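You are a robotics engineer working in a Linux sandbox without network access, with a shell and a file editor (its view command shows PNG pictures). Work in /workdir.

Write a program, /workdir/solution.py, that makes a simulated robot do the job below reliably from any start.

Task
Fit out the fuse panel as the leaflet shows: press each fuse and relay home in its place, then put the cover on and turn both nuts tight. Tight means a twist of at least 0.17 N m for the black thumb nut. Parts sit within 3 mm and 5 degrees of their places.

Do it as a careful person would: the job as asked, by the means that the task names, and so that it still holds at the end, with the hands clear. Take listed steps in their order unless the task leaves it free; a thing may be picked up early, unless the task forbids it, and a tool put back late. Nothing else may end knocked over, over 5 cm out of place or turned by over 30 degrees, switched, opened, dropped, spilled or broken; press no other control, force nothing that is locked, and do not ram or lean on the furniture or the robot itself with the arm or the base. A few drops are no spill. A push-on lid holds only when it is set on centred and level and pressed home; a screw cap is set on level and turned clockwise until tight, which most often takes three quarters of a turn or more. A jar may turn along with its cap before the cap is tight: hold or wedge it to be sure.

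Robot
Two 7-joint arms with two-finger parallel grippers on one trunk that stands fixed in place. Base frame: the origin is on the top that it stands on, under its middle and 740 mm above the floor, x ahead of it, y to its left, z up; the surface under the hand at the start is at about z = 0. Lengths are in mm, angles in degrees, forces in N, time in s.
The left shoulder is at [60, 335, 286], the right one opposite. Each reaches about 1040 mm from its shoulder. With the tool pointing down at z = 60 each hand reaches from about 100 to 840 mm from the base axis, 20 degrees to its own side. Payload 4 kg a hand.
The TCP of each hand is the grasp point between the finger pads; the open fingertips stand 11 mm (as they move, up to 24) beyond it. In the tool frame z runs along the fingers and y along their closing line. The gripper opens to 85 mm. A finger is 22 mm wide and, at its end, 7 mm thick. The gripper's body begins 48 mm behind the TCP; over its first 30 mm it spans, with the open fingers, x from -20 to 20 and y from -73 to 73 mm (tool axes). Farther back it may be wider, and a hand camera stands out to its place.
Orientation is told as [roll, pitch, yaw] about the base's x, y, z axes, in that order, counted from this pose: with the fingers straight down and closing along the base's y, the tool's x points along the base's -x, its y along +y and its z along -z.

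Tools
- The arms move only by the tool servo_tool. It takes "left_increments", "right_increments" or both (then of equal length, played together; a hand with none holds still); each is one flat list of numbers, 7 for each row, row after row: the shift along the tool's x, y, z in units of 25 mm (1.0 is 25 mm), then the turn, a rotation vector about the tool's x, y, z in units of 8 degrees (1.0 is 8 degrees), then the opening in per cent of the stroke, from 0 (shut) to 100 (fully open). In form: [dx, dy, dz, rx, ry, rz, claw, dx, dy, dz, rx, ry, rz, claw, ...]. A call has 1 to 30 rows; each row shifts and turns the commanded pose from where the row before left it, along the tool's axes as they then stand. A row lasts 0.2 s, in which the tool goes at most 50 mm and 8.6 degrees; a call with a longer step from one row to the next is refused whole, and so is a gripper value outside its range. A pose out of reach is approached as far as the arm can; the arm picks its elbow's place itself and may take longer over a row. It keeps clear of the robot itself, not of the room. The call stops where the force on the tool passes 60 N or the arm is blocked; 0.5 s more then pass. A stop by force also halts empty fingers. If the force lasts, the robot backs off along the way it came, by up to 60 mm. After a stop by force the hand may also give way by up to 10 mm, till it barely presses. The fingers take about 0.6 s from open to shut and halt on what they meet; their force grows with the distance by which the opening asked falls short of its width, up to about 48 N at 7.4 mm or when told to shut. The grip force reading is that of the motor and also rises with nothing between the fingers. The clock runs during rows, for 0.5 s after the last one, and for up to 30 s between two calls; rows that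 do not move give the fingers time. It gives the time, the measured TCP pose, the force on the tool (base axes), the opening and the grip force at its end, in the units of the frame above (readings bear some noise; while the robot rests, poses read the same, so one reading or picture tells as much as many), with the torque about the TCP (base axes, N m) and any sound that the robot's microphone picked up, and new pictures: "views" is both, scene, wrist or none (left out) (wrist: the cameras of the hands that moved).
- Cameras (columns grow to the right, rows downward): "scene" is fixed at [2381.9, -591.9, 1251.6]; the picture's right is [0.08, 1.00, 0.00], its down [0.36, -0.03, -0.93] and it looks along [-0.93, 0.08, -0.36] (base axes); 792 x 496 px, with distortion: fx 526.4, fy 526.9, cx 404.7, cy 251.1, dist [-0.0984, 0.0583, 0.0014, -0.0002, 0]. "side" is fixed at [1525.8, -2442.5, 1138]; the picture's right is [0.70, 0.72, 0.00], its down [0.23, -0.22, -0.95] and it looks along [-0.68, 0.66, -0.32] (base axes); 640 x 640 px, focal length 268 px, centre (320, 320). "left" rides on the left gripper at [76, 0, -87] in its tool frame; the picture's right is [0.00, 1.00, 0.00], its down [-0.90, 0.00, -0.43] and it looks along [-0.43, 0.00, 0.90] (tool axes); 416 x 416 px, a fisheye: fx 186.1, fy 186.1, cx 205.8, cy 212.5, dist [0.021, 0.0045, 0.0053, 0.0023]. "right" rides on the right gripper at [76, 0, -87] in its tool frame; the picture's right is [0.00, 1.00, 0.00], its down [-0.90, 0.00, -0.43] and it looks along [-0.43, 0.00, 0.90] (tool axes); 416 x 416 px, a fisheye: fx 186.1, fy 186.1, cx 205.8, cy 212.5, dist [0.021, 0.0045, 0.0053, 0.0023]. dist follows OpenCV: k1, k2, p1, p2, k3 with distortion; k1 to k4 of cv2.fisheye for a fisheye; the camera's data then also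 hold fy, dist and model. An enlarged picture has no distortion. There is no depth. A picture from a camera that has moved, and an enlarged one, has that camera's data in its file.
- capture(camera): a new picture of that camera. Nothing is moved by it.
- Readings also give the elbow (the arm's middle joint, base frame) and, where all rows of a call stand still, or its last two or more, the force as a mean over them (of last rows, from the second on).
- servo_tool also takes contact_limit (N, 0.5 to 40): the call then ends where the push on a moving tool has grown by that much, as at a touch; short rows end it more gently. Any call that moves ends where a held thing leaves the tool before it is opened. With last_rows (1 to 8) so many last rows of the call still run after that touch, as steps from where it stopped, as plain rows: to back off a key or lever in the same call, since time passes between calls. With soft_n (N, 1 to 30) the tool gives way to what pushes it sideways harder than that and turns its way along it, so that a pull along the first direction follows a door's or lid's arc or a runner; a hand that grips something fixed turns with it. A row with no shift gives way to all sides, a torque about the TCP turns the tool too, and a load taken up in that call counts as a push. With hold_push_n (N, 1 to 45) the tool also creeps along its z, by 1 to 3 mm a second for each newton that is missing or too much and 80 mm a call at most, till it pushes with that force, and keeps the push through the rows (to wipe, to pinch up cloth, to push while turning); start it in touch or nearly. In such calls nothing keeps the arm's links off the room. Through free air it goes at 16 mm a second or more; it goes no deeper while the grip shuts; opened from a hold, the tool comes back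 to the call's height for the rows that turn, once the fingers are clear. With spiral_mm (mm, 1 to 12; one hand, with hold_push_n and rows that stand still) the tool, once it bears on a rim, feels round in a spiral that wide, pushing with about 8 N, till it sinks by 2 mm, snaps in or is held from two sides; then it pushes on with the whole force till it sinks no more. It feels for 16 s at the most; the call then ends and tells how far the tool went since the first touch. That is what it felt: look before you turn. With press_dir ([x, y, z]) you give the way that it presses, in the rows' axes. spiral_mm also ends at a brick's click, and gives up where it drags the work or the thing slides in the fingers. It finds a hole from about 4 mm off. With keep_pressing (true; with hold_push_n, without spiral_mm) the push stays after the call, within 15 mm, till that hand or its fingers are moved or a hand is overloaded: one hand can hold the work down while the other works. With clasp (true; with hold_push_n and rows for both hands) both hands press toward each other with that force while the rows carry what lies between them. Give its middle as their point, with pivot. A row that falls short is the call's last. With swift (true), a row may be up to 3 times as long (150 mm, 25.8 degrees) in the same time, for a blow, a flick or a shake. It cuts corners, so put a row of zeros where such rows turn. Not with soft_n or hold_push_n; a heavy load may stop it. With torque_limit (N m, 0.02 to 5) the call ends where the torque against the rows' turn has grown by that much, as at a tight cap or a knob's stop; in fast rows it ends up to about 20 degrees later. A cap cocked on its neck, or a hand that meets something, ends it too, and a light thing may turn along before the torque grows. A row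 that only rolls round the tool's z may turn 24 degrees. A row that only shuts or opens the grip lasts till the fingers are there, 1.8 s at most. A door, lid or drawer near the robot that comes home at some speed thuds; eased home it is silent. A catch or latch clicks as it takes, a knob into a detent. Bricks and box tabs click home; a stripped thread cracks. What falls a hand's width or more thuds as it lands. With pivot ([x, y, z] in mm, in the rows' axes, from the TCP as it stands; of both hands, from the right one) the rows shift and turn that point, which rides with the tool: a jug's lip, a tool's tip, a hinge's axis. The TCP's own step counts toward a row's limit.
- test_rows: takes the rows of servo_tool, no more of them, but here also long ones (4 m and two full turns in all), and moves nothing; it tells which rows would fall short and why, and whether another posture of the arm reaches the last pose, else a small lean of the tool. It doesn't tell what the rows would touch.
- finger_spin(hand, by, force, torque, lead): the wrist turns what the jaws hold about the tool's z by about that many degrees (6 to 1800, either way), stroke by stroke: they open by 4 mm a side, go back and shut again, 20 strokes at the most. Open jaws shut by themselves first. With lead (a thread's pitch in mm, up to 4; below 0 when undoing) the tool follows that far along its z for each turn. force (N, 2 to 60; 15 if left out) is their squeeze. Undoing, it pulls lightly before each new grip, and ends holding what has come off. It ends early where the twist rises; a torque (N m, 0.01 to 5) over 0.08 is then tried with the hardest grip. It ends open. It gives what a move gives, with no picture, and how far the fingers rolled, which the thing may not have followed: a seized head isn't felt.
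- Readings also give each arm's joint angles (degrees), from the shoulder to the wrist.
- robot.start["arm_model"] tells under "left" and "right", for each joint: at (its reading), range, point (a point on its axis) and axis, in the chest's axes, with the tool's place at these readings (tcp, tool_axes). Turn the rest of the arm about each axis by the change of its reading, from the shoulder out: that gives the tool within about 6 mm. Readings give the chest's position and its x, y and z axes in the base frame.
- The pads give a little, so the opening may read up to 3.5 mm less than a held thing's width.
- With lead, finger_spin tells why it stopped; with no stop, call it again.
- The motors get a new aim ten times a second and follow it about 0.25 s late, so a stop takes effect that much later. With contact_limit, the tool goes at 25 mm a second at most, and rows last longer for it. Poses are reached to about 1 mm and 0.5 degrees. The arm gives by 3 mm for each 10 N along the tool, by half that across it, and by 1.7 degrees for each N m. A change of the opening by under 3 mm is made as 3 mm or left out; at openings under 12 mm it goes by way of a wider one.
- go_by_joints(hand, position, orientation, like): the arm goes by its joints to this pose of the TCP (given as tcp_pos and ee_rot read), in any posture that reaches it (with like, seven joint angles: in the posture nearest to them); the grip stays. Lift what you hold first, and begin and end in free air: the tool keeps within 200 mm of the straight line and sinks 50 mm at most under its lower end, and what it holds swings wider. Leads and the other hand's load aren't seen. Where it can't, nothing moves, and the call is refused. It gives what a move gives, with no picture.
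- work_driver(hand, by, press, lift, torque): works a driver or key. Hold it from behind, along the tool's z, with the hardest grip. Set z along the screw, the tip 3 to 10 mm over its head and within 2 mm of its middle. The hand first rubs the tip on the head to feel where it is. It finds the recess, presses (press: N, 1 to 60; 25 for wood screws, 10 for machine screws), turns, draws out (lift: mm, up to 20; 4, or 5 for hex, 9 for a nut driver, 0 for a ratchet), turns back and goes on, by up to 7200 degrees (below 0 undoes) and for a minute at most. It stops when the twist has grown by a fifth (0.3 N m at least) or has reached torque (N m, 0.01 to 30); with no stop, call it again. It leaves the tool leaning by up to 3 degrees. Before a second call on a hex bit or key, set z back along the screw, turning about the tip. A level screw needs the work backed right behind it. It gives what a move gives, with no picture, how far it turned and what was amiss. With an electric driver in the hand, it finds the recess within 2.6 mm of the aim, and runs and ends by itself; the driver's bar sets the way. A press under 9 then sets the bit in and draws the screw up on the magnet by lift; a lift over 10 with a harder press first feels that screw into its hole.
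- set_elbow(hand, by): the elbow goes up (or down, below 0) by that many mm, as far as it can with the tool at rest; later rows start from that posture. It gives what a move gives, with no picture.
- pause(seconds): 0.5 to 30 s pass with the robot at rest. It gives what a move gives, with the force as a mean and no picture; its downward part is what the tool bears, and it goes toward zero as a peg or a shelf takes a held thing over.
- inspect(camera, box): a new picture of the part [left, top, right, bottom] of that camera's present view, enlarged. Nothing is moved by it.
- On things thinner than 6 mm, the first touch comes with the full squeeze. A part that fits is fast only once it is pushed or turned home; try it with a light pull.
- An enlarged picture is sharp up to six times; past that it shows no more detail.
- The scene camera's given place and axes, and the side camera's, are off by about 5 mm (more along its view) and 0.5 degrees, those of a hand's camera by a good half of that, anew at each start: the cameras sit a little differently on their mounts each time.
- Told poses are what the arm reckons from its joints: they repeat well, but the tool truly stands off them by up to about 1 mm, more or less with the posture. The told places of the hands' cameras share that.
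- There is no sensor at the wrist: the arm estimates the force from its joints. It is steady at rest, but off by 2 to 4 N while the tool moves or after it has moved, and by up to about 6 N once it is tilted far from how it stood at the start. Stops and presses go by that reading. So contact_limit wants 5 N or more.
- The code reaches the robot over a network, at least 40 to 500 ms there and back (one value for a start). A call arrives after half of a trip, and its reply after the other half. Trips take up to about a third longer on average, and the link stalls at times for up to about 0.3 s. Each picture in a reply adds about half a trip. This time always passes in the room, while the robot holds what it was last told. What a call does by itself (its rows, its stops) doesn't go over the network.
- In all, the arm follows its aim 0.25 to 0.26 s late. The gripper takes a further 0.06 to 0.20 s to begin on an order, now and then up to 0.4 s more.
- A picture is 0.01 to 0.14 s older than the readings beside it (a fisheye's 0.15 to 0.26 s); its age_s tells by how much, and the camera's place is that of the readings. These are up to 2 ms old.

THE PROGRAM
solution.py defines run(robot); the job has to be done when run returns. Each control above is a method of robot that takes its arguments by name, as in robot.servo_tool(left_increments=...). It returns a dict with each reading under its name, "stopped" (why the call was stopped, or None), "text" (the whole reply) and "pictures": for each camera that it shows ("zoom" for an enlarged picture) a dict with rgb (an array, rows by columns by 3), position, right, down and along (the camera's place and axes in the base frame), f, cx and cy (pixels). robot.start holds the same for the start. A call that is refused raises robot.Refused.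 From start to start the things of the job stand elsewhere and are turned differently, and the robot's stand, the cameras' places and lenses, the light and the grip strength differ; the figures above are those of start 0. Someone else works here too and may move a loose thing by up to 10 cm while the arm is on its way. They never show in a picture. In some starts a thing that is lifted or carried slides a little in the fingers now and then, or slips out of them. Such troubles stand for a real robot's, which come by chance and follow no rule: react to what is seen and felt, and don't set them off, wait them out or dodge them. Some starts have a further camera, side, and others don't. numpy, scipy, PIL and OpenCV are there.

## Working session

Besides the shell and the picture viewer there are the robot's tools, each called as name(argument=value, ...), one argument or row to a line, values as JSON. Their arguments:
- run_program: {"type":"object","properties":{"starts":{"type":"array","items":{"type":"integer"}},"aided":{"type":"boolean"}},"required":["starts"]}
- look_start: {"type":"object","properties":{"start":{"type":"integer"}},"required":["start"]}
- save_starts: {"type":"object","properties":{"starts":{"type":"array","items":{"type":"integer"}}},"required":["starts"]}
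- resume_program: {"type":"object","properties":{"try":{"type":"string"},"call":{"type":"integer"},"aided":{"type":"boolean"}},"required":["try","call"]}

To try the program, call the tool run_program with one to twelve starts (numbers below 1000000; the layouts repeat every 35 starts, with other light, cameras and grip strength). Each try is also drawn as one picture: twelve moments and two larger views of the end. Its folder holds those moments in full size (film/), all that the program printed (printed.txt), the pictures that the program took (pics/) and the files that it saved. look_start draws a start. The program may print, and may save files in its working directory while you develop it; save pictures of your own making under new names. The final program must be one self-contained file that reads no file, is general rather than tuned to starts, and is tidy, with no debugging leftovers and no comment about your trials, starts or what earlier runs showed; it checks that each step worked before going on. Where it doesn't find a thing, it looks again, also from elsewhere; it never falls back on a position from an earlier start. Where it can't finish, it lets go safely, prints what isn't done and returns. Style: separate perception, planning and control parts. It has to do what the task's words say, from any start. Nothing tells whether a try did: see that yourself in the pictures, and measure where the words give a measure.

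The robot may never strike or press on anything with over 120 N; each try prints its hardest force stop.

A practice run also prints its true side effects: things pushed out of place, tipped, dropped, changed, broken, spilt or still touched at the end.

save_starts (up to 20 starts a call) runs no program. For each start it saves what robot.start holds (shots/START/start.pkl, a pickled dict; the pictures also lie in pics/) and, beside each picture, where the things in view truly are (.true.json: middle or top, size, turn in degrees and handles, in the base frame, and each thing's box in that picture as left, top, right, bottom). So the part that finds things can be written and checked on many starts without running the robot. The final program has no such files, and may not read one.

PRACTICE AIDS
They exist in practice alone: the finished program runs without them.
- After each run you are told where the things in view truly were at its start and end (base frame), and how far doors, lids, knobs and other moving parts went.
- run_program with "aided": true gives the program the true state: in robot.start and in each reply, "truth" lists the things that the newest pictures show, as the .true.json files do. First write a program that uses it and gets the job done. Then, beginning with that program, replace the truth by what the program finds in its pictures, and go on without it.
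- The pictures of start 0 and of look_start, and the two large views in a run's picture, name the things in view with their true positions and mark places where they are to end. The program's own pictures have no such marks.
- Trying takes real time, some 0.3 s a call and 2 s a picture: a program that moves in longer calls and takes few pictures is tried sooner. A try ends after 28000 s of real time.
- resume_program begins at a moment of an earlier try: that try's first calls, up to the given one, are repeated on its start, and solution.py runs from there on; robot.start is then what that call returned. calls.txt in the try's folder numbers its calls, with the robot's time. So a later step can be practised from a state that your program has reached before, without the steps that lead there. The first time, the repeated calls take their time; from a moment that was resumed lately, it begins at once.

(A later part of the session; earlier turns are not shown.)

run_program(
  starts=[97,36,45,53,60,56,104,96,38,40,51,54],
)

```text
start 97: the program ran to its end; ended at 2907 s after 1556 calls; force stops 0; side effects: none; picture: runs/040_start97/film.png
truly, at the start (base frame, mm): panel cover middle [918.0, 9.0, 34.0], turned -103.0 degrees; yellow blade fuse middle [451.0, -157.0, 4.0], turned 40.0 degrees; yellow blade fuse middle [468.0, -106.0, 8.0], turned -116.0 degrees; yellow blade fuse middle [159.0, -2.0, 4.0], turned 123.0 degrees; yellow blade fuse middle [461.0, -30.0, 21.0], turned -52.0 degrees; green blade fuse middle [564.0, -205.0, 4.0], turned 5.0 degrees; green blade fuse middle [686.0, 19.0, 8.0], turned 61.0 degrees; green blade fuse middle [322.0, -247.0, 4.0], turned 154.0 degrees; orange blade fuse middle [564.0, -259.0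, 4.0], turned 14.0 degrees; orange blade fuse middle [353.0, 112.0, 4.0], turned 57.0 degrees; red blade fuse middle [237.0, -131.0, 4.0], turned -51.0 degrees; blue blade fuse middle [456.0, 94.0, 4.0], turned 27.0 degrees; blue blade fuse middle [380.0, -204.0, 4.0], turned -117.0 degrees; brown relay middle [588.0, 94.0, 14.0], turned 102.0 degrees; white relay middle [259.0, 162.0, 14.0], turned -84.0 degrees; black relay middle [470.0, 23.0, 18.0], turned 133.0 degrees
truly, at the end (base frame, mm): panel cover middle [918.0, 9.0, 34.0], turned -103.0 degrees; yellow blade fuse middle [622.0, -40.0, 29.0], turned 180.0 degrees; yellow blade fuse middle [594.0, -86.0, 29.0], turned 180.0 degrees; yellow blade fuse middle [510.0, -40.0, 28.0], turned -180.0 degrees; yellow blade fuse middle [538.0, -86.0, 29.0], turned 180.0 degrees; green blade fuse middle [564.0, -205.0, 4.0], turned 5.0 degrees; green blade fuse middle [566.0, -40.0, 28.0], turned -180.0 degrees; green blade fuse middle [650.0, -40.0, 29.0], turned 180.0 degrees; orange blade fuse middle [594.0, -40.0, 29.0], turned 180.0 degrees; orange blade fuse middle [650.0, -86.0, 28.0], turned 180.0 degrees; red blade fuse middle [566.0, -86.0, 28.0], turned -180.0 degrees; blue blade fuse middle [538.0, -40.0, 29.0], turned 180.0 degrees; blue blade fuse middle [622.0, -86.0, 29.0], turned 180.0 degrees; brown relay middle [514.0, 12.0, 32.0], turned 0.0 degrees; white relay middle [557.0, 12.0, 32.0], turned 0.0 degrees; black relay middle [602.0, 12.0, 32.0], turned 0.0 degrees

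start 36: the program ran to its end; ended at 3013 s after 1340 calls; force stops 0; side effects: none; picture: runs/040_start36/film.png
truly, at the start (base frame, mm): panel cover middle [941.0, -44.0, 34.0], turned 155.0 degrees; yellow blade fuse middle [414.0, -238.0, 4.0], turned 130.0 degrees; yellow blade fuse middle [224.0, -293.0, 4.0], turned 120.0 degrees; yellow blade fuse middle [519.0, 82.0, 4.0], turned -91.0 degrees; yellow blade fuse middle [480.0, 10.0, 4.0], turned 114.0 degrees; green blade fuse middle [600.0, -184.0, 7.0], turned -90.0 degrees; green blade fuse middle [314.0, -296.0, 4.0], turned 117.0 degrees; green blade fuse middle [342.0, 100.0, 4.0], turned 75.0 degrees; orange blade fuse middle [257.0, 76.0, 4.0], turned -20.0 degrees; orange blade fuse middle [203.0, -55.0, 4.0], turned -9.0 degrees; red blade fuse middle [380.0, -335.0, 4.0], turned -119.0 degrees; blue blade fuse middle [100.0, -28.0, 4.0], turned 79.0 degrees; blue blade fuse middle [413.0, 4.0, 7.0], turned 90.0 degrees; brown relay middle [516.0, -237.0, 14.0], turned -26.0 degrees; white relay middle [150.0, -223.0, 14.0], turned -17.0 degrees; black relay middle [98.0, 57.0, 14.0], turned 9.0 degrees
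truly, at the end (base frame, mm): panel cover middle [531.0, -88.0, 48.0], turned 180.0 degrees; yellow blade fuse middle [572.0, -90.0, 29.0], turned 180.0 degrees; yellow blade fuse middle [488.0, -136.0, 28.0], turned -180.0 degrees; yellow blade fuse middle [460.0, -90.0, 28.0], turned 180.0 degrees; yellow blade fuse middle [544.0, -136.0, 28.0], turned 180.0 degrees; green blade fuse middle [460.0, -136.0, 28.0], turned -180.0 degrees; green blade fuse middle [516.0, -90.0, 28.0], turned 0.0 degrees; green blade fuse middle [600.0, -90.0, 29.0], turned -180.0 degrees; orange blade fuse middle [544.0, -90.0, 28.0], turned 0.0 degrees; orange blade fuse middle [600.0, -136.0, 29.0], turned -180.0 degrees; red blade fuse middle [516.0, -136.0, 29.0], turned 180.0 degrees; blue blade fuse middle [572.0, -136.0, 28.0], turned 180.0 degrees; blue blade fuse middle [488.0, -90.0, 28.0], turned 0.0 degrees; brown relay middle [464.0, -38.0, 32.0], turned -1.0 degrees; white relay middle [508.0, -38.0, 32.0], turned -1.0 degrees; black relay middle [552.0, -38.0, 32.0], turned 0.0 degrees

start 45: the program ran to its end; ended at 2867 s after 1347 calls; force stops 0; side effects: none; picture: runs/040_start45/film.png
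truly, at the start (base frame, mm): panel cover middle [860.0, -34.0, 34.0], turned 126.0 degrees; yellow blade fuse middle [438.0, 56.0, 4.0], turned -82.0 degrees; yellow blade fuse middle [262.0, -251.0, 4.0], turned 58.0 degrees; yellow blade fuse middle [508.0, -210.0, 4.0], turned -85.0 degrees; yellow blade fuse middle [510.0, 2.0, 7.0], turned 90.0 degrees; green blade fuse middle [340.0, 121.0, 4.0], turned 146.0 degrees; green blade fuse middle [443.0, -242.0, 4.0], turned 160.0 degrees; green blade fuse middle [423.0, -79.0, 20.0], turned 78.0 degrees; orange blade fuse middle [107.0, -120.0, 4.0], turned -29.0 degrees; orange blade fuse middle [555.0, 80.0, 4.0], turned 0.0 degrees; red blade fuse middle [333.0, -57.0, 4.0], turned -7.0 degrees; blue blade fuse middle [412.0, 116.0, 4.0], turned -63.0 degrees; blue blade fuse middle [385.0, -16.0, 7.0], turned 0.0 degrees; brown relay middle [104.0, -22.0, 14.0], turned 89.0 degrees; white relay middle [338.0, -318.0, 14.0], turned -100.0 degrees; black relay middle [416.0, -125.0, 18.0], turned 56.0 degrees
truly, at the end (base frame, mm): panel cover middle [531.0, -88.0, 48.0], turned 0.0 degrees; yellow blade fuse middle [460.0, -90.0, 28.0], turned -180.0 degrees; yellow blade fuse middle [544.0, -136.0, 29.0], turned 180.0 degrees; yellow blade fuse middle [488.0, -136.0, 29.0], turned 180.0 degrees; yellow blade fuse middle [572.0, -90.0, 29.0], turned -180.0 degrees; green blade fuse middle [516.0, -90.0, 28.0], turned -180.0 degrees; green blade fuse middle [600.0, -90.0, 29.0], turned 180.0 degrees; green blade fuse middle [460.0, -136.0, 28.0], turned 0.0 degrees; orange blade fuse middle [600.0, -136.0, 28.0], turned 180.0 degrees; orange blade fuse middle [544.0, -90.0, 28.0], turned -180.0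 degrees; red blade fuse middle [516.0, -136.0, 28.0], turned -180.0 degrees; blue blade fuse middle [572.0, -136.0, 29.0], turned -180.0 degrees; blue blade fuse middle [488.0, -90.0, 28.0], turned -180.0 degrees; brown relay middle [464.0, -38.0, 32.0], turned 0.0 degrees; white relay middle [508.0, -38.0, 32.0], turned 0.0 degrees; black relay middle [552.0, -38.0, 32.0], turned 0.0 degrees

start 53: the program ran to its end; ended at 3835 s after 1847 calls; force stops 0; side effects: none; picture: runs/040_start53/film.png
truly, at the start (base frame, mm): panel cover middle [947.0, 18.0, 34.0], turned -23.0 degrees; yellow blade fuse middle [189.0, 93.0, 4.0], turned 157.0 degrees; yellow blade fuse middle [464.0, 153.0, 4.0], turned 103.0 degrees; yellow blade fuse middle [193.0, 15.0, 4.0], turned -43.0 degrees; yellow blade fuse middle [435.0, -33.0, 7.0], turned 0.0 degrees; green blade fuse middle [372.0, -8.0, 4.0], turned -2.0 degrees; green blade fuse middle [322.0, -158.0, 4.0], turned 17.0 degrees; green blade fuse middle [349.0, 105.0, 4.0], turned -138.0 degrees; orange blade fuse middle [571.0, 55.0, 7.0], turned 90.0 degrees; orange blade fuse middle [530.0, -130.0, 7.0], turned -90.0 degrees; red blade fuse middle [546.0, 120.0, 4.0], turned -59.0 degrees; blue blade fuse middle [148.0, -160.0, 4.0], turned -137.0 degrees; blue blade fuse middle [186.0, -97.0, 4.0], turned 38.0 degrees; brown relay middle [447.0, -205.0, 14.0], turned -101.0 degrees; white relay middle [331.0, -243.0, 14.0], turned 167.0 degrees; black relay middle [497.0, 58.0, 16.0], turned 90.0 degrees
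truly, at the end (base frame, mm): panel cover middle [580.0, -37.0, 48.0], turned -180.0 degrees; yellow blade fuse middle [510.0, -40.0, 28.0], turned 180.0 degrees; yellow blade fuse middle [594.0, -86.0, 28.0], turned -180.0 degrees; yellow blade fuse middle [538.0, -86.0, 29.0], turned 0.0 degrees; yellow blade fuse middle [622.0, -40.0, 29.0], turned 180.0 degrees; green blade fuse middle [510.0, -86.0, 29.0], turned -180.0 degrees; green blade fuse middle [566.0, -40.0, 28.0], turned 180.0 degrees; green blade fuse middle [650.0, -40.0, 28.0], turned -180.0 degrees; orange blade fuse middle [594.0, -40.0, 29.0], turned -180.0 degrees; orange blade fuse middle [650.0, -86.0, 29.0], turned -180.0 degrees; red blade fuse middle [566.0, -86.0, 29.0], turned -180.0 degrees; blue blade fuse middle [538.0, -40.0, 28.0], turned -180.0 degrees; blue blade fuse middle [622.0, -86.0, 29.0], turned -180.0 degrees; brown relay middle [513.0, 12.0, 33.0], turned 0.0 degrees; white relay middle [558.0, 12.0, 32.0], turned 0.0 degrees; black relay middle [602.0, 12.0, 32.0], turned 0.0 degrees

start 60: the program ran to its end; ended at 3000 s after 1374 calls; force stops 0; side effects: none; picture: runs/040_start60/film.png
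truly, at the start (base frame, mm): panel cover middle [872.0, -107.0, 34.0], turned -87.0 degrees; yellow blade fuse middle [77.0, -37.0, 4.0], turned -79.0 degrees; yellow blade fuse middle [500.0, -172.0, 4.0], turned -170.0 degrees; yellow blade fuse middle [99.0, -180.0, 4.0], turned 97.0 degrees; yellow blade fuse middle [452.0, 63.0, 4.0], turned -90.0 degrees; green blade fuse middle [373.0, 29.0, 8.0], turned 56.0 degrees; green blade fuse middle [80.0, 60.0, 4.0], turned 149.0 degrees; green blade fuse middle [342.0, 107.0, 4.0], turned -18.0 degrees; orange blade fuse middle [337.0, -254.0, 4.0], turned -137.0 degrees; orange blade fuse middle [321.0, -195.0, 4.0], turned -27.0 degrees; red blade fuse middle [249.0, 114.0, 4.0], turned 128.0 degrees; blue blade fuse middle [129.0, -23.0, 7.0], turned 180.0 degrees; blue blade fuse middle [399.0, -206.0, 4.0], turned 119.0 degrees; brown relay middle [180.0, 156.0, 14.0], turned 123.0 degrees; white relay middle [432.0, 118.0, 14.0], turned -21.0 degrees; black relay middle [531.0, 54.0, 17.0], turned 90.0 degrees
truly, at the end (base frame, mm): panel cover middle [481.0, -38.0, 48.0], turned 180.0 degrees; yellow blade fuse middle [438.0, -86.0, 28.0], turned -180.0 degrees; yellow blade fuse middle [494.0, -86.0, 28.0], turned 180.0 degrees; yellow blade fuse middle [522.0, -40.0, 28.0], turned -180.0 degrees; yellow blade fuse middle [410.0, -40.0, 29.0], turned -180.0 degrees; green blade fuse middle [550.0, -40.0, 28.0], turned -180.0 degrees; green blade fuse middle [410.0, -86.0, 28.0], turned -180.0 degrees; green blade fuse middle [466.0, -40.0, 29.0], turned 0.0 degrees; orange blade fuse middle [550.0, -86.0, 29.0], turned 180.0 degrees; orange blade fuse middle [494.0, -40.0, 28.0], turned -180.0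 degrees; red blade fuse middle [466.0, -86.0, 28.0], turned -180.0 degrees; blue blade fuse middle [522.0, -86.0, 28.0], turned -180.0 degrees; blue blade fuse middle [438.0, -40.0, 29.0], turned 180.0 degrees; brown relay middle [414.0, 12.0, 32.0], turned 0.0 degrees; white relay middle [458.0, 12.0, 32.0], turned 0.0 degrees; black relay middle [502.0, 12.0, 32.0], turned 0.0 degrees

start 56: the program ran to its end; ended at 2831 s after 1450 calls; force stops 0; side effects: none; picture: runs/040_start56/film.png
truly, at the start (base frame, mm): panel cover middle [921.0, 152.0, 34.0], turned -78.0 degrees; yellow blade fuse middle [507.0, -164.0, 4.0], turned -89.0 degrees; yellow blade fuse middle [507.0, 115.0, 4.0], turned -151.0 degrees; yellow blade fuse middle [366.0, -269.0, 4.0], turned 29.0 degrees; yellow blade fuse middle [444.0, 73.0, 4.0], turned 139.0 degrees; green blade fuse middle [787.0, -136.0, 4.0], turned 92.0 degrees; green blade fuse middle [335.0, 104.0, 4.0], turned 177.0 degrees; green blade fuse middle [225.0, -246.0, 4.0], turned 99.0 degrees; orange blade fuse middle [176.0, -161.0, 4.0], turned 22.0 degrees; orange blade fuse middle [629.0, 52.0, 7.0], turned 90.0 degrees; red blade fuse middle [385.0, -6.0, 4.0], turned -89.0 degrees; blue blade fuse middle [603.0, 153.0, 4.0], turned 53.0 degrees; blue blade fuse middle [714.0, 22.0, 8.0], turned 0.0 degrees; brown relay middle [425.0, 150.0, 14.0], turned 54.0 degrees; white relay middle [524.0, -241.0, 14.0], turned -13.0 degrees; black relay middle [229.0, 147.0, 14.0], turned 151.0 degrees
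truly, at the end (base frame, mm): panel cover middle [581.0, -38.0, 48.0], turned 0.0 degrees; yellow blade fuse middle [538.0, -86.0, 29.0], turned 180.0 degrees; yellow blade fuse middle [594.0, -86.0, 28.0], turned -180.0 degrees; yellow blade fuse middle [622.0, -40.0, 29.0], turned 180.0 degrees; yellow blade fuse middle [510.0, -40.0, 29.0], turned -180.0 degrees; green blade fuse middle [650.0, -40.0, 28.0], turned 180.0 degrees; green blade fuse middle [566.0, -40.0, 28.0], turned -180.0 degrees; green blade fuse middle [510.0, -86.0, 29.0], turned -180.0 degrees; orange blade fuse middle [594.0, -40.0, 29.0], turned 180.0 degrees; orange blade fuse middle [650.0, -86.0, 28.0], turned -180.0 degrees; red blade fuse middle [566.0, -86.0, 28.0], turned -180.0 degrees; blue blade fuse middle [622.0, -86.0, 29.0], turned -180.0 degrees; blue blade fuse middle [538.0, -40.0, 29.0], turned -180.0 degrees; brown relay middle [514.0, 12.0, 32.0], turned 0.0 degrees; white relay middle [557.0, 12.0, 32.0], turned 0.0 degrees; black relay middle [602.0, 12.0, 32.0], turned 0.0 degrees

start 104: the program ran to its end; ended at 2506 s after 1220 calls; force stops 0; side effects: none; picture: runs/040_start104/film.png
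truly, at the start (base frame, mm): panel cover middle [961.0, 73.0, 34.0], turned -167.0 degrees; yellow blade fuse middle [174.0, -40.0, 4.0], turned -45.0 degrees; yellow blade fuse middle [548.0, 138.0, 4.0], turned -120.0 degrees; yellow blade fuse middle [519.0, -145.0, 4.0], turned 147.0 degrees; yellow blade fuse middle [487.0, 84.0, 4.0], turned -3.0 degrees; green blade fuse middle [449.0, -230.0, 4.0], turned -62.0 degrees; green blade fuse middle [302.0, -218.0, 4.0], turned 153.0 degrees; green blade fuse middle [140.0, -107.0, 4.0], turned -104.0 degrees; orange blade fuse middle [229.0, -117.0, 8.0], turned -97.0 degrees; orange blade fuse middle [326.0, 102.0, 4.0], turned -142.0 degrees; red blade fuse middle [611.0, 60.0, 5.0], turned 88.0 degrees; blue blade fuse middle [473.0, -67.0, 8.0], turned -60.0 degrees; blue blade fuse middle [186.0, 88.0, 4.0], turned 173.0 degrees; brown relay middle [433.0, -37.0, 17.0], turned 0.0 degrees; white relay middle [507.0, -266.0, 14.0], turned 162.0 degrees; black relay middle [611.0, -151.0, 14.0], turned -163.0 degrees
truly, at the end (base frame, mm): panel cover middle [961.0, 73.0, 34.0], turned -167.0 degrees; yellow blade fuse middle [510.0, -40.0, 29.0], turned 180.0 degrees; yellow blade fuse middle [594.0, -86.0, 28.0], turned -180.0 degrees; yellow blade fuse middle [622.0, -40.0, 28.0], turned 180.0 degrees; yellow blade fuse middle [538.0, -86.0, 28.0], turned 0.0 degrees; green blade fuse middle [566.0, -40.0, 29.0], turned 180.0 degrees; green blade fuse middle [302.0, -218.0, 4.0], turned 153.0 degrees; green blade fuse middle [650.0, -40.0, 29.0], turned 0.0 degrees; orange blade fuse middle [594.0, -40.0, 29.0], turned 180.0 degrees; orange blade fuse middle [650.0, -86.0, 29.0], turned -180.0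 degrees; red blade fuse middle [566.0, -86.0, 29.0], turned 0.0 degrees; blue blade fuse middle [622.0, -86.0, 29.0], turned -180.0 degrees; blue blade fuse middle [538.0, -40.0, 29.0], turned 180.0 degrees; brown relay middle [514.0, 12.0, 32.0], turned 0.0 degrees; white relay middle [557.0, 13.0, 33.0], turned 0.0 degrees; black relay middle [602.0, 12.0, 32.0], turned 0.0 degrees

start 96: the program ran to its end; ended at 3043 s after 1376 calls; force stops 0; side effects: none; picture: runs/040_start96/film.png
truly, at the start (base frame, mm): panel cover middle [927.0, 100.0, 34.0], turned 92.0 degrees; yellow blade fuse middle [382.0, 151.0, 4.0], turned 150.0 degrees; yellow blade fuse middle [417.0, -281.0, 4.0], turned -57.0 degrees; yellow blade fuse middle [247.0, -142.0, 4.0], turned -63.0 degrees; yellow blade fuse middle [467.0, 44.0, 8.0], turned 90.0 degrees; green blade fuse middle [538.0, -131.0, 4.0], turned -87.0 degrees; green blade fuse middle [221.0, -237.0, 4.0], turned 117.0 degrees; green blade fuse middle [479.0, -154.0, 4.0], turned -63.0 degrees; orange blade fuse middle [224.0, -31.0, 7.0], turned 180.0 degrees; orange blade fuse middle [462.0, 138.0, 4.0], turned 134.0 degrees; red blade fuse middle [565.0, -223.0, 4.0], turned 109.0 degrees; blue blade fuse middle [326.0, 90.0, 4.0], turned -175.0 degrees; blue blade fuse middle [347.0, -169.0, 4.0], turned 161.0 degrees; brown relay middle [419.0, -209.0, 14.0], turned -73.0 degrees; white relay middle [523.0, 136.0, 14.0], turned -85.0 degrees; black relay middle [647.0, -179.0, 14.0], turned -60.0 degrees
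truly, at the end (base frame, mm): panel cover middle [581.0, -38.0, 48.0], turned 180.0 degrees; yellow blade fuse middle [622.0, -40.0, 28.0], turned 180.0 degrees; yellow blade fuse middle [594.0, -86.0, 29.0], turned -180.0 degrees; yellow blade fuse middle [510.0, -40.0, 29.0], turned -180.0 degrees; yellow blade fuse middle [538.0, -86.0, 28.0], turned 0.0 degrees; green blade fuse middle [650.0, -40.0, 28.0], turned -180.0 degrees; green blade fuse middle [510.0, -86.0, 29.0], turned 0.0 degrees; green blade fuse middle [566.0, -40.0, 29.0], turned 180.0 degrees; orange blade fuse middle [594.0, -40.0, 29.0], turned 0.0 degrees; orange blade fuse middle [650.0, -86.0, 29.0], turned -180.0 degrees; red blade fuse middle [566.0, -86.0, 28.0], turned 180.0 degrees; blue blade fuse middle [538.0, -40.0, 28.0], turned 180.0 degrees; blue blade fuse middle [622.0, -86.0, 29.0], turned 180.0 degrees; brown relay middle [514.0, 12.0, 32.0], turned 0.0 degrees; white relay middle [558.0, 12.0, 32.0], turned 0.0 degrees; black relay middle [602.0, 12.0, 32.0], turned 0.0 degrees

start 38: the program ran to its end; ended at 2890 s after 1376 calls; force stops 1, the hardest at 60 N; side effects: none; picture: runs/040_start38/film.png
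truly, at the start (base frame, mm): panel cover middle [881.0, -10.0, 34.0], turned 138.0 degrees; yellow blade fuse middle [491.0, -237.0, 4.0], turned -64.0 degrees; yellow blade fuse middle [529.0, 108.0, 4.0], turned -80.0 degrees; yellow blade fuse middle [235.0, 116.0, 4.0], turned -111.0 degrees; yellow blade fuse middle [440.0, 93.0, 4.0], turned -176.0 degrees; green blade fuse middle [149.0, -31.0, 4.0], turned 125.0 degrees; green blade fuse middle [300.0, -163.0, 4.0], turned 54.0 degrees; green blade fuse middle [153.0, -176.0, 4.0], turned 67.0 degrees; orange blade fuse middle [595.0, -237.0, 4.0], turned -174.0 degrees; orange blade fuse middle [435.0, -110.0, 7.0], turned -4.0 degrees; red blade fuse middle [508.0, -139.0, 5.0], turned -106.0 degrees; blue blade fuse middle [609.0, 88.0, 4.0], turned -33.0 degrees; blue blade fuse middle [685.0, -62.0, 11.0], turned 59.0 degrees; brown relay middle [215.0, 55.0, 16.0], turned 127.0 degrees; white relay middle [338.0, -268.0, 14.0], turned -39.0 degrees; black relay middle [397.0, 169.0, 14.0], turned 96.0 degrees
truly, at the end (base frame, mm): panel cover middle [581.0, -38.0, 48.0], turned 0.0 degrees; yellow blade fuse middle [622.0, -40.0, 29.0], turned 180.0 degrees; yellow blade fuse middle [538.0, -86.0, 28.0], turned -180.0 degrees; yellow blade fuse middle [594.0, -86.0, 28.0], turned -180.0 degrees; yellow blade fuse middle [510.0, -40.0, 29.0], turned -180.0 degrees; green blade fuse middle [510.0, -86.0, 29.0], turned 180.0 degrees; green blade fuse middle [566.0, -40.0, 29.0], turned 180.0 degrees; green blade fuse middle [650.0, -40.0, 29.0], turned -180.0 degrees; orange blade fuse middle [650.0, -86.0, 29.0], turned -180.0 degrees; orange blade fuse middle [594.0, -40.0, 29.0], turned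 -180.0 degrees; red blade fuse middle [566.0, -86.0, 29.0], turned 0.0 degrees; blue blade fuse middle [538.0, -40.0, 28.0], turned 180.0 degrees; blue blade fuse middle [622.0, -86.0, 28.0], turned 0.0 degrees; brown relay middle [514.0, 12.0, 32.0], turned 0.0 degrees; white relay middle [558.0, 12.0, 32.0], turned 0.0 degrees; black relay middle [602.0, 12.0, 32.0], turned 0.0 degrees

start 40: the program ran to its end; ended at 2910 s after 1399 calls; force stops 0; side effects: none; picture: runs/040_start40/film.png
truly, at the start (base frame, mm): panel cover middle [873.0, 52.0, 34.0], turned -73.0 degrees; yellow blade fuse middle [460.0, 43.0, 9.0], turned 90.0 degrees; yellow blade fuse middle [225.0, 139.0, 4.0], turned -58.0 degrees; yellow blade fuse middle [634.0, 94.0, 4.0], turned 176.0 degrees; yellow blade fuse middle [403.0, -241.0, 4.0], turned -23.0 degrees; green blade fuse middle [732.0, -170.0, 4.0], turned -84.0 degrees; green blade fuse middle [455.0, -105.0, 8.0], turned -178.0 degrees; green blade fuse middle [346.0, 106.0, 4.0], turned 102.0 degrees; orange blade fuse middle [665.0, -174.0, 4.0], turned -157.0 degrees; orange blade fuse middle [535.0, 84.0, 4.0], turned 99.0 degrees; red blade fuse middle [329.0, -230.0, 4.0], turned 132.0 degrees; blue blade fuse middle [224.0, -90.0, 6.0], turned 180.0 degrees; blue blade fuse middle [474.0, -235.0, 4.0], turned 22.0 degrees; brown relay middle [523.0, -158.0, 14.0], turned -175.0 degrees; white relay middle [221.0, -21.0, 16.0], turned 158.0 degrees; black relay middle [489.0, -304.0, 14.0], turned -92.0 degrees
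truly, at the end (base frame, mm): panel cover middle [580.0, -37.0, 48.0], turned 0.0 degrees; yellow blade fuse middle [510.0, -40.0, 28.0], turned -180.0 degrees; yellow blade fuse middle [622.0, -40.0, 28.0], turned 0.0 degrees; yellow blade fuse middle [594.0, -86.0, 29.0], turned -180.0 degrees; yellow blade fuse middle [538.0, -86.0, 28.0], turned -180.0 degrees; green blade fuse middle [566.0, -40.0, 29.0], turned 180.0 degrees; green blade fuse middle [650.0, -40.0, 29.0], turned 180.0 degrees; green blade fuse middle [510.0, -86.0, 28.0], turned 180.0 degrees; orange blade fuse middle [650.0, -86.0, 28.0], turned -180.0 degrees; orange blade fuse middle [594.0, -40.0, 28.0], turned -180.0 degrees; red blade fuse middle [566.0, -86.0, 29.0], turned 180.0 degrees; blue blade fuse middle [622.0, -86.0, 28.0], turned 0.0 degrees; blue blade fuse middle [538.0, -40.0, 28.0], turned 180.0 degrees; brown relay middle [514.0, 12.0, 32.0], turned 0.0 degrees; white relay middle [558.0, 12.0, 32.0], turned 0.0 degrees; black relay middle [601.0, 12.0, 32.0], turned 0.0 degrees

start 51: the program ran to its end; ended at 2982 s after 1314 calls; force stops 0; side effects: none; picture: runs/040_start51/film.png
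truly, at the start (base frame, mm): panel cover middle [957.0, -55.0, 34.0], turned 136.0 degrees; yellow blade fuse middle [228.0, -276.0, 4.0], turned -101.0 degrees; yellow blade fuse middle [178.0, 58.0, 4.0], turned 117.0 degrees; yellow blade fuse middle [323.0, 165.0, 4.0], turned -138.0 degrees; yellow blade fuse middle [539.0, 118.0, 4.0], turned -73.0 degrees; green blade fuse middle [476.0, 111.0, 4.0], turned -49.0 degrees; green blade fuse middle [155.0, -121.0, 4.0], turned -44.0 degrees; green blade fuse middle [261.0, 117.0, 4.0], turned 31.0 degrees; orange blade fuse middle [573.0, -174.0, 4.0], turned 89.0 degrees; orange blade fuse middle [492.0, -251.0, 4.0], turned -77.0 degrees; red blade fuse middle [492.0, -137.0, 6.0], turned -90.0 degrees; blue blade fuse middle [614.0, 58.0, 6.0], turned 108.0 degrees; blue blade fuse middle [499.0, -188.0, 4.0], turned -172.0 degrees; brown relay middle [398.0, 136.0, 14.0], turned 161.0 degrees; white relay middle [186.0, -27.0, 14.0], turned 56.0 degrees; black relay middle [270.0, -186.0, 14.0], turned -121.0 degrees
truly, at the end (base frame, mm): panel cover middle [580.0, -38.0, 48.0], turned 0.0 degrees; yellow blade fuse middle [538.0, -86.0, 29.0], turned -180.0 degrees; yellow blade fuse middle [622.0, -40.0, 29.0], turned -180.0 degrees; yellow blade fuse middle [594.0, -86.0, 29.0], turned -180.0 degrees; yellow blade fuse middle [510.0, -40.0, 29.0], turned -180.0 degrees; green blade fuse middle [510.0, -86.0, 28.0], turned -180.0 degrees; green blade fuse middle [566.0, -40.0, 29.0], turned -180.0 degrees; green blade fuse middle [650.0, -40.0, 28.0], turned -180.0 degrees; orange blade fuse middle [594.0, -40.0, 28.0], turned 180.0 degrees; orange blade fuse middle [650.0, -86.0, 28.0],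 turned -180.0 degrees; red blade fuse middle [566.0, -86.0, 28.0], turned 180.0 degrees; blue blade fuse middle [538.0, -40.0, 29.0], turned -180.0 degrees; blue blade fuse middle [622.0, -86.0, 29.0], turned 180.0 degrees; brown relay middle [514.0, 12.0, 32.0], turned 0.0 degrees; white relay middle [557.0, 12.0, 32.0], turned 0.0 degrees; black relay middle [602.0, 12.0, 32.0], turned 0.0 degrees

start 54: the program ran to its end; ended at 3523 s after 1397 calls; force stops 1, the hardest at 60 N; side effects: none; picture: runs/040_start54/film.png
truly, at the start (base frame, mm): panel cover middle [816.0, -49.0, 34.0], turned -98.0 degrees; yellow blade fuse middle [262.0, 115.0, 4.0], turned -43.0 degrees; yellow blade fuse middle [583.0, -221.0, 4.0], turned 139.0 degrees; yellow blade fuse middle [219.0, -78.0, 6.0], turned 180.0 degrees; yellow blade fuse middle [343.0, 129.0, 4.0], turned 90.0 degrees; green blade fuse middle [457.0, -213.0, 4.0], turned 53.0 degrees; green blade fuse middle [519.0, -199.0, 4.0], turned 8.0 degrees; green blade fuse middle [457.0, -41.0, 21.0], turned 177.0 degrees; orange blade fuse middle [461.0, 83.0, 4.0], turned 70.0 degrees; orange blade fuse middle [364.0, -205.0, 4.0], turned 76.0 degrees; red blade fuse middle [548.0, -135.0, 6.0], turned -90.0 degrees; blue blade fuse middle [637.0, 125.0, 4.0], turned -66.0 degrees; blue blade fuse middle [685.0, -170.0, 4.0], turned 0.0 degrees; brown relay middle [577.0, 117.0, 14.0], turned -130.0 degrees; white relay middle [197.0, -233.0, 14.0], turned -78.0 degrees; black relay middle [467.0, 145.0, 14.0], turned 111.0 degrees
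truly, at the end (base frame, mm): panel cover middle [580.0, -38.0, 48.0], turned 180.0 degrees; yellow blade fuse middle [622.0, -40.0, 29.0], turned 0.0 degrees; yellow blade fuse middle [538.0, -86.0, 28.0], turned 180.0 degrees; yellow blade fuse middle [594.0, -86.0, 29.0], turned 0.0 degrees; yellow blade fuse middle [510.0, -40.0, 28.0], turned 180.0 degrees; green blade fuse middle [566.0, -40.0, 29.0], turned 180.0 degrees; green blade fuse middle [650.0, -40.0, 29.0], turned 180.0 degrees; green blade fuse middle [510.0, -86.0, 28.0], turned 0.0 degrees; orange blade fuse middle [594.0, -40.0, 28.0], turned 180.0 degrees; orange blade fuse middle [650.0, -86.0, 28.0], turned -180.0 degrees; red blade fuse middle [566.0, -86.0, 29.0], turned 0.0 degrees; blue blade fuse middle [622.0, -86.0, 28.0], turned 180.0 degrees; blue blade fuse middle [538.0, -40.0, 29.0], turned 180.0 degrees; brown relay middle [514.0, 12.0, 32.0], turned 0.0 degrees; white relay middle [558.0, 12.0, 32.0], turned 0.0 degrees; black relay middle [602.0, 12.0, 32.0], turned 0.0 degrees
```

```bash
cd /workdir; python dev/s.py 040 '*' 700
```

```text
040_start36 [3013s c1333] S....rrp.....r..dr..d...g.ldrrr..@
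   [3013s c1333|thumb nut] The panel is fitted out, covered and screwed tight.
040_start38 [2890s c1369] S.r..r.p......@.r.d.drr@.rr..d.ld..d
   [2890s c1369|thumb nut] The panel is fitted out, covered and screwed tight.
040_start40 [2910s c1396] S..r..p...p.p.....d
   [1430s c796|orange fuse] the fingers met something beside the orange fuse.ldr.r..@p.ld.@.
   [2910s c1396|thumb nut] The panel is fitted out, covered and screwed tight.
040_start45 [2867s c1345] S.@...p..d..rr.p.....d.d..ld..
   [2867s c1345|thumb nut] The panel is fitted out, covered and screwed tight.
040_start51 [2981s c1312] S..r..p..r.........d..ld@..
   [2981s c1312|thumb nut] The panel is fitted out, covered and screwed tight.
040_start53 [3835s c1841] S....dp..d.rr...rr.d.d.d....ldrr.
   [2265s c1183|thumb nut] the thumb nut has come off its stud.l.
   [2772s c1347|thumb nut] the hands met at the hand-over.dl
   [2852s c1390|thumb nut] the right jaws shut to 0.0 mm on the thumb nut.dl!dl!dl!dl!.dl!dl!dl!dl
   [3619s c1739|thumb nut] the hands met at the hand-over.dl!dl
   [3800s c1824|thumb nut] the right jaws shut to 0.0 mm on the thumb nut.dl
   [3835s c1841|thumb nut] Not done: 1 x thumb nut
040_start54 [3523s c1393] S.p..rr.p.rr...S...p.....@.ldd..
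   [3523s c1393|thumb nut] The panel is fitted out, covered and screwed tight.
040_start56 [2831s c1447] S.r...p......g..
   [1270s c719|orange fuse] the left jaws shut to 0.0 mm on the orange fuse.l.lSd....ldrr.d@.@
   [2831s c1447|thumb nut] The panel is fitted out, covered and screwed tight.
040_start60 [3000s c1373] S....p..l.g...d.d.p..r..d.ld.@.@
   [3000s c1373|thumb nut] The panel is fitted out, covered and screwed tight.
040_start96 [3042s c1371] S..r..p......p.r.rr...rp..ld.d.d@
   [3042s c1371|thumb nut] The panel is fitted out, covered and screwed tight.
040_start97 [2907s c1552] S....SSS
   [899s c526|flasher relay] no flasher relay is to be seen.lrrp.@.d..glg.g
   [1596s c879|green fuse] the fingers cannot get at the green fuse.ld.g!l.g!lg!lg!lg!lg!lg!.ld..
   [2397s c1279|red fuse] the left jaws shut to 0.0 mm on the red fuse.lr..r.g
   [2723s c1458|green fuse] the fingers cannot get at the green fuse.lg!lg!lg!lg!lg!l
   [2907s c1552|green fuse] Not done: 1 x green fuse, 1 x cover, 2 x thumb nut
040_start104 [2506s c1218] S..l@.p.p....@..g
   [1206s c617|green fuse] the fingers cannot get at the green fuse.l.g!lg!lg!lg!lg!lg!.l.rr..gl..g!lg!lg!lg!lg!lg!l
   [2506s c1218|green fuse] Not done: 1 x green fuse, 1 x cover, 2 x thumb nut
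```

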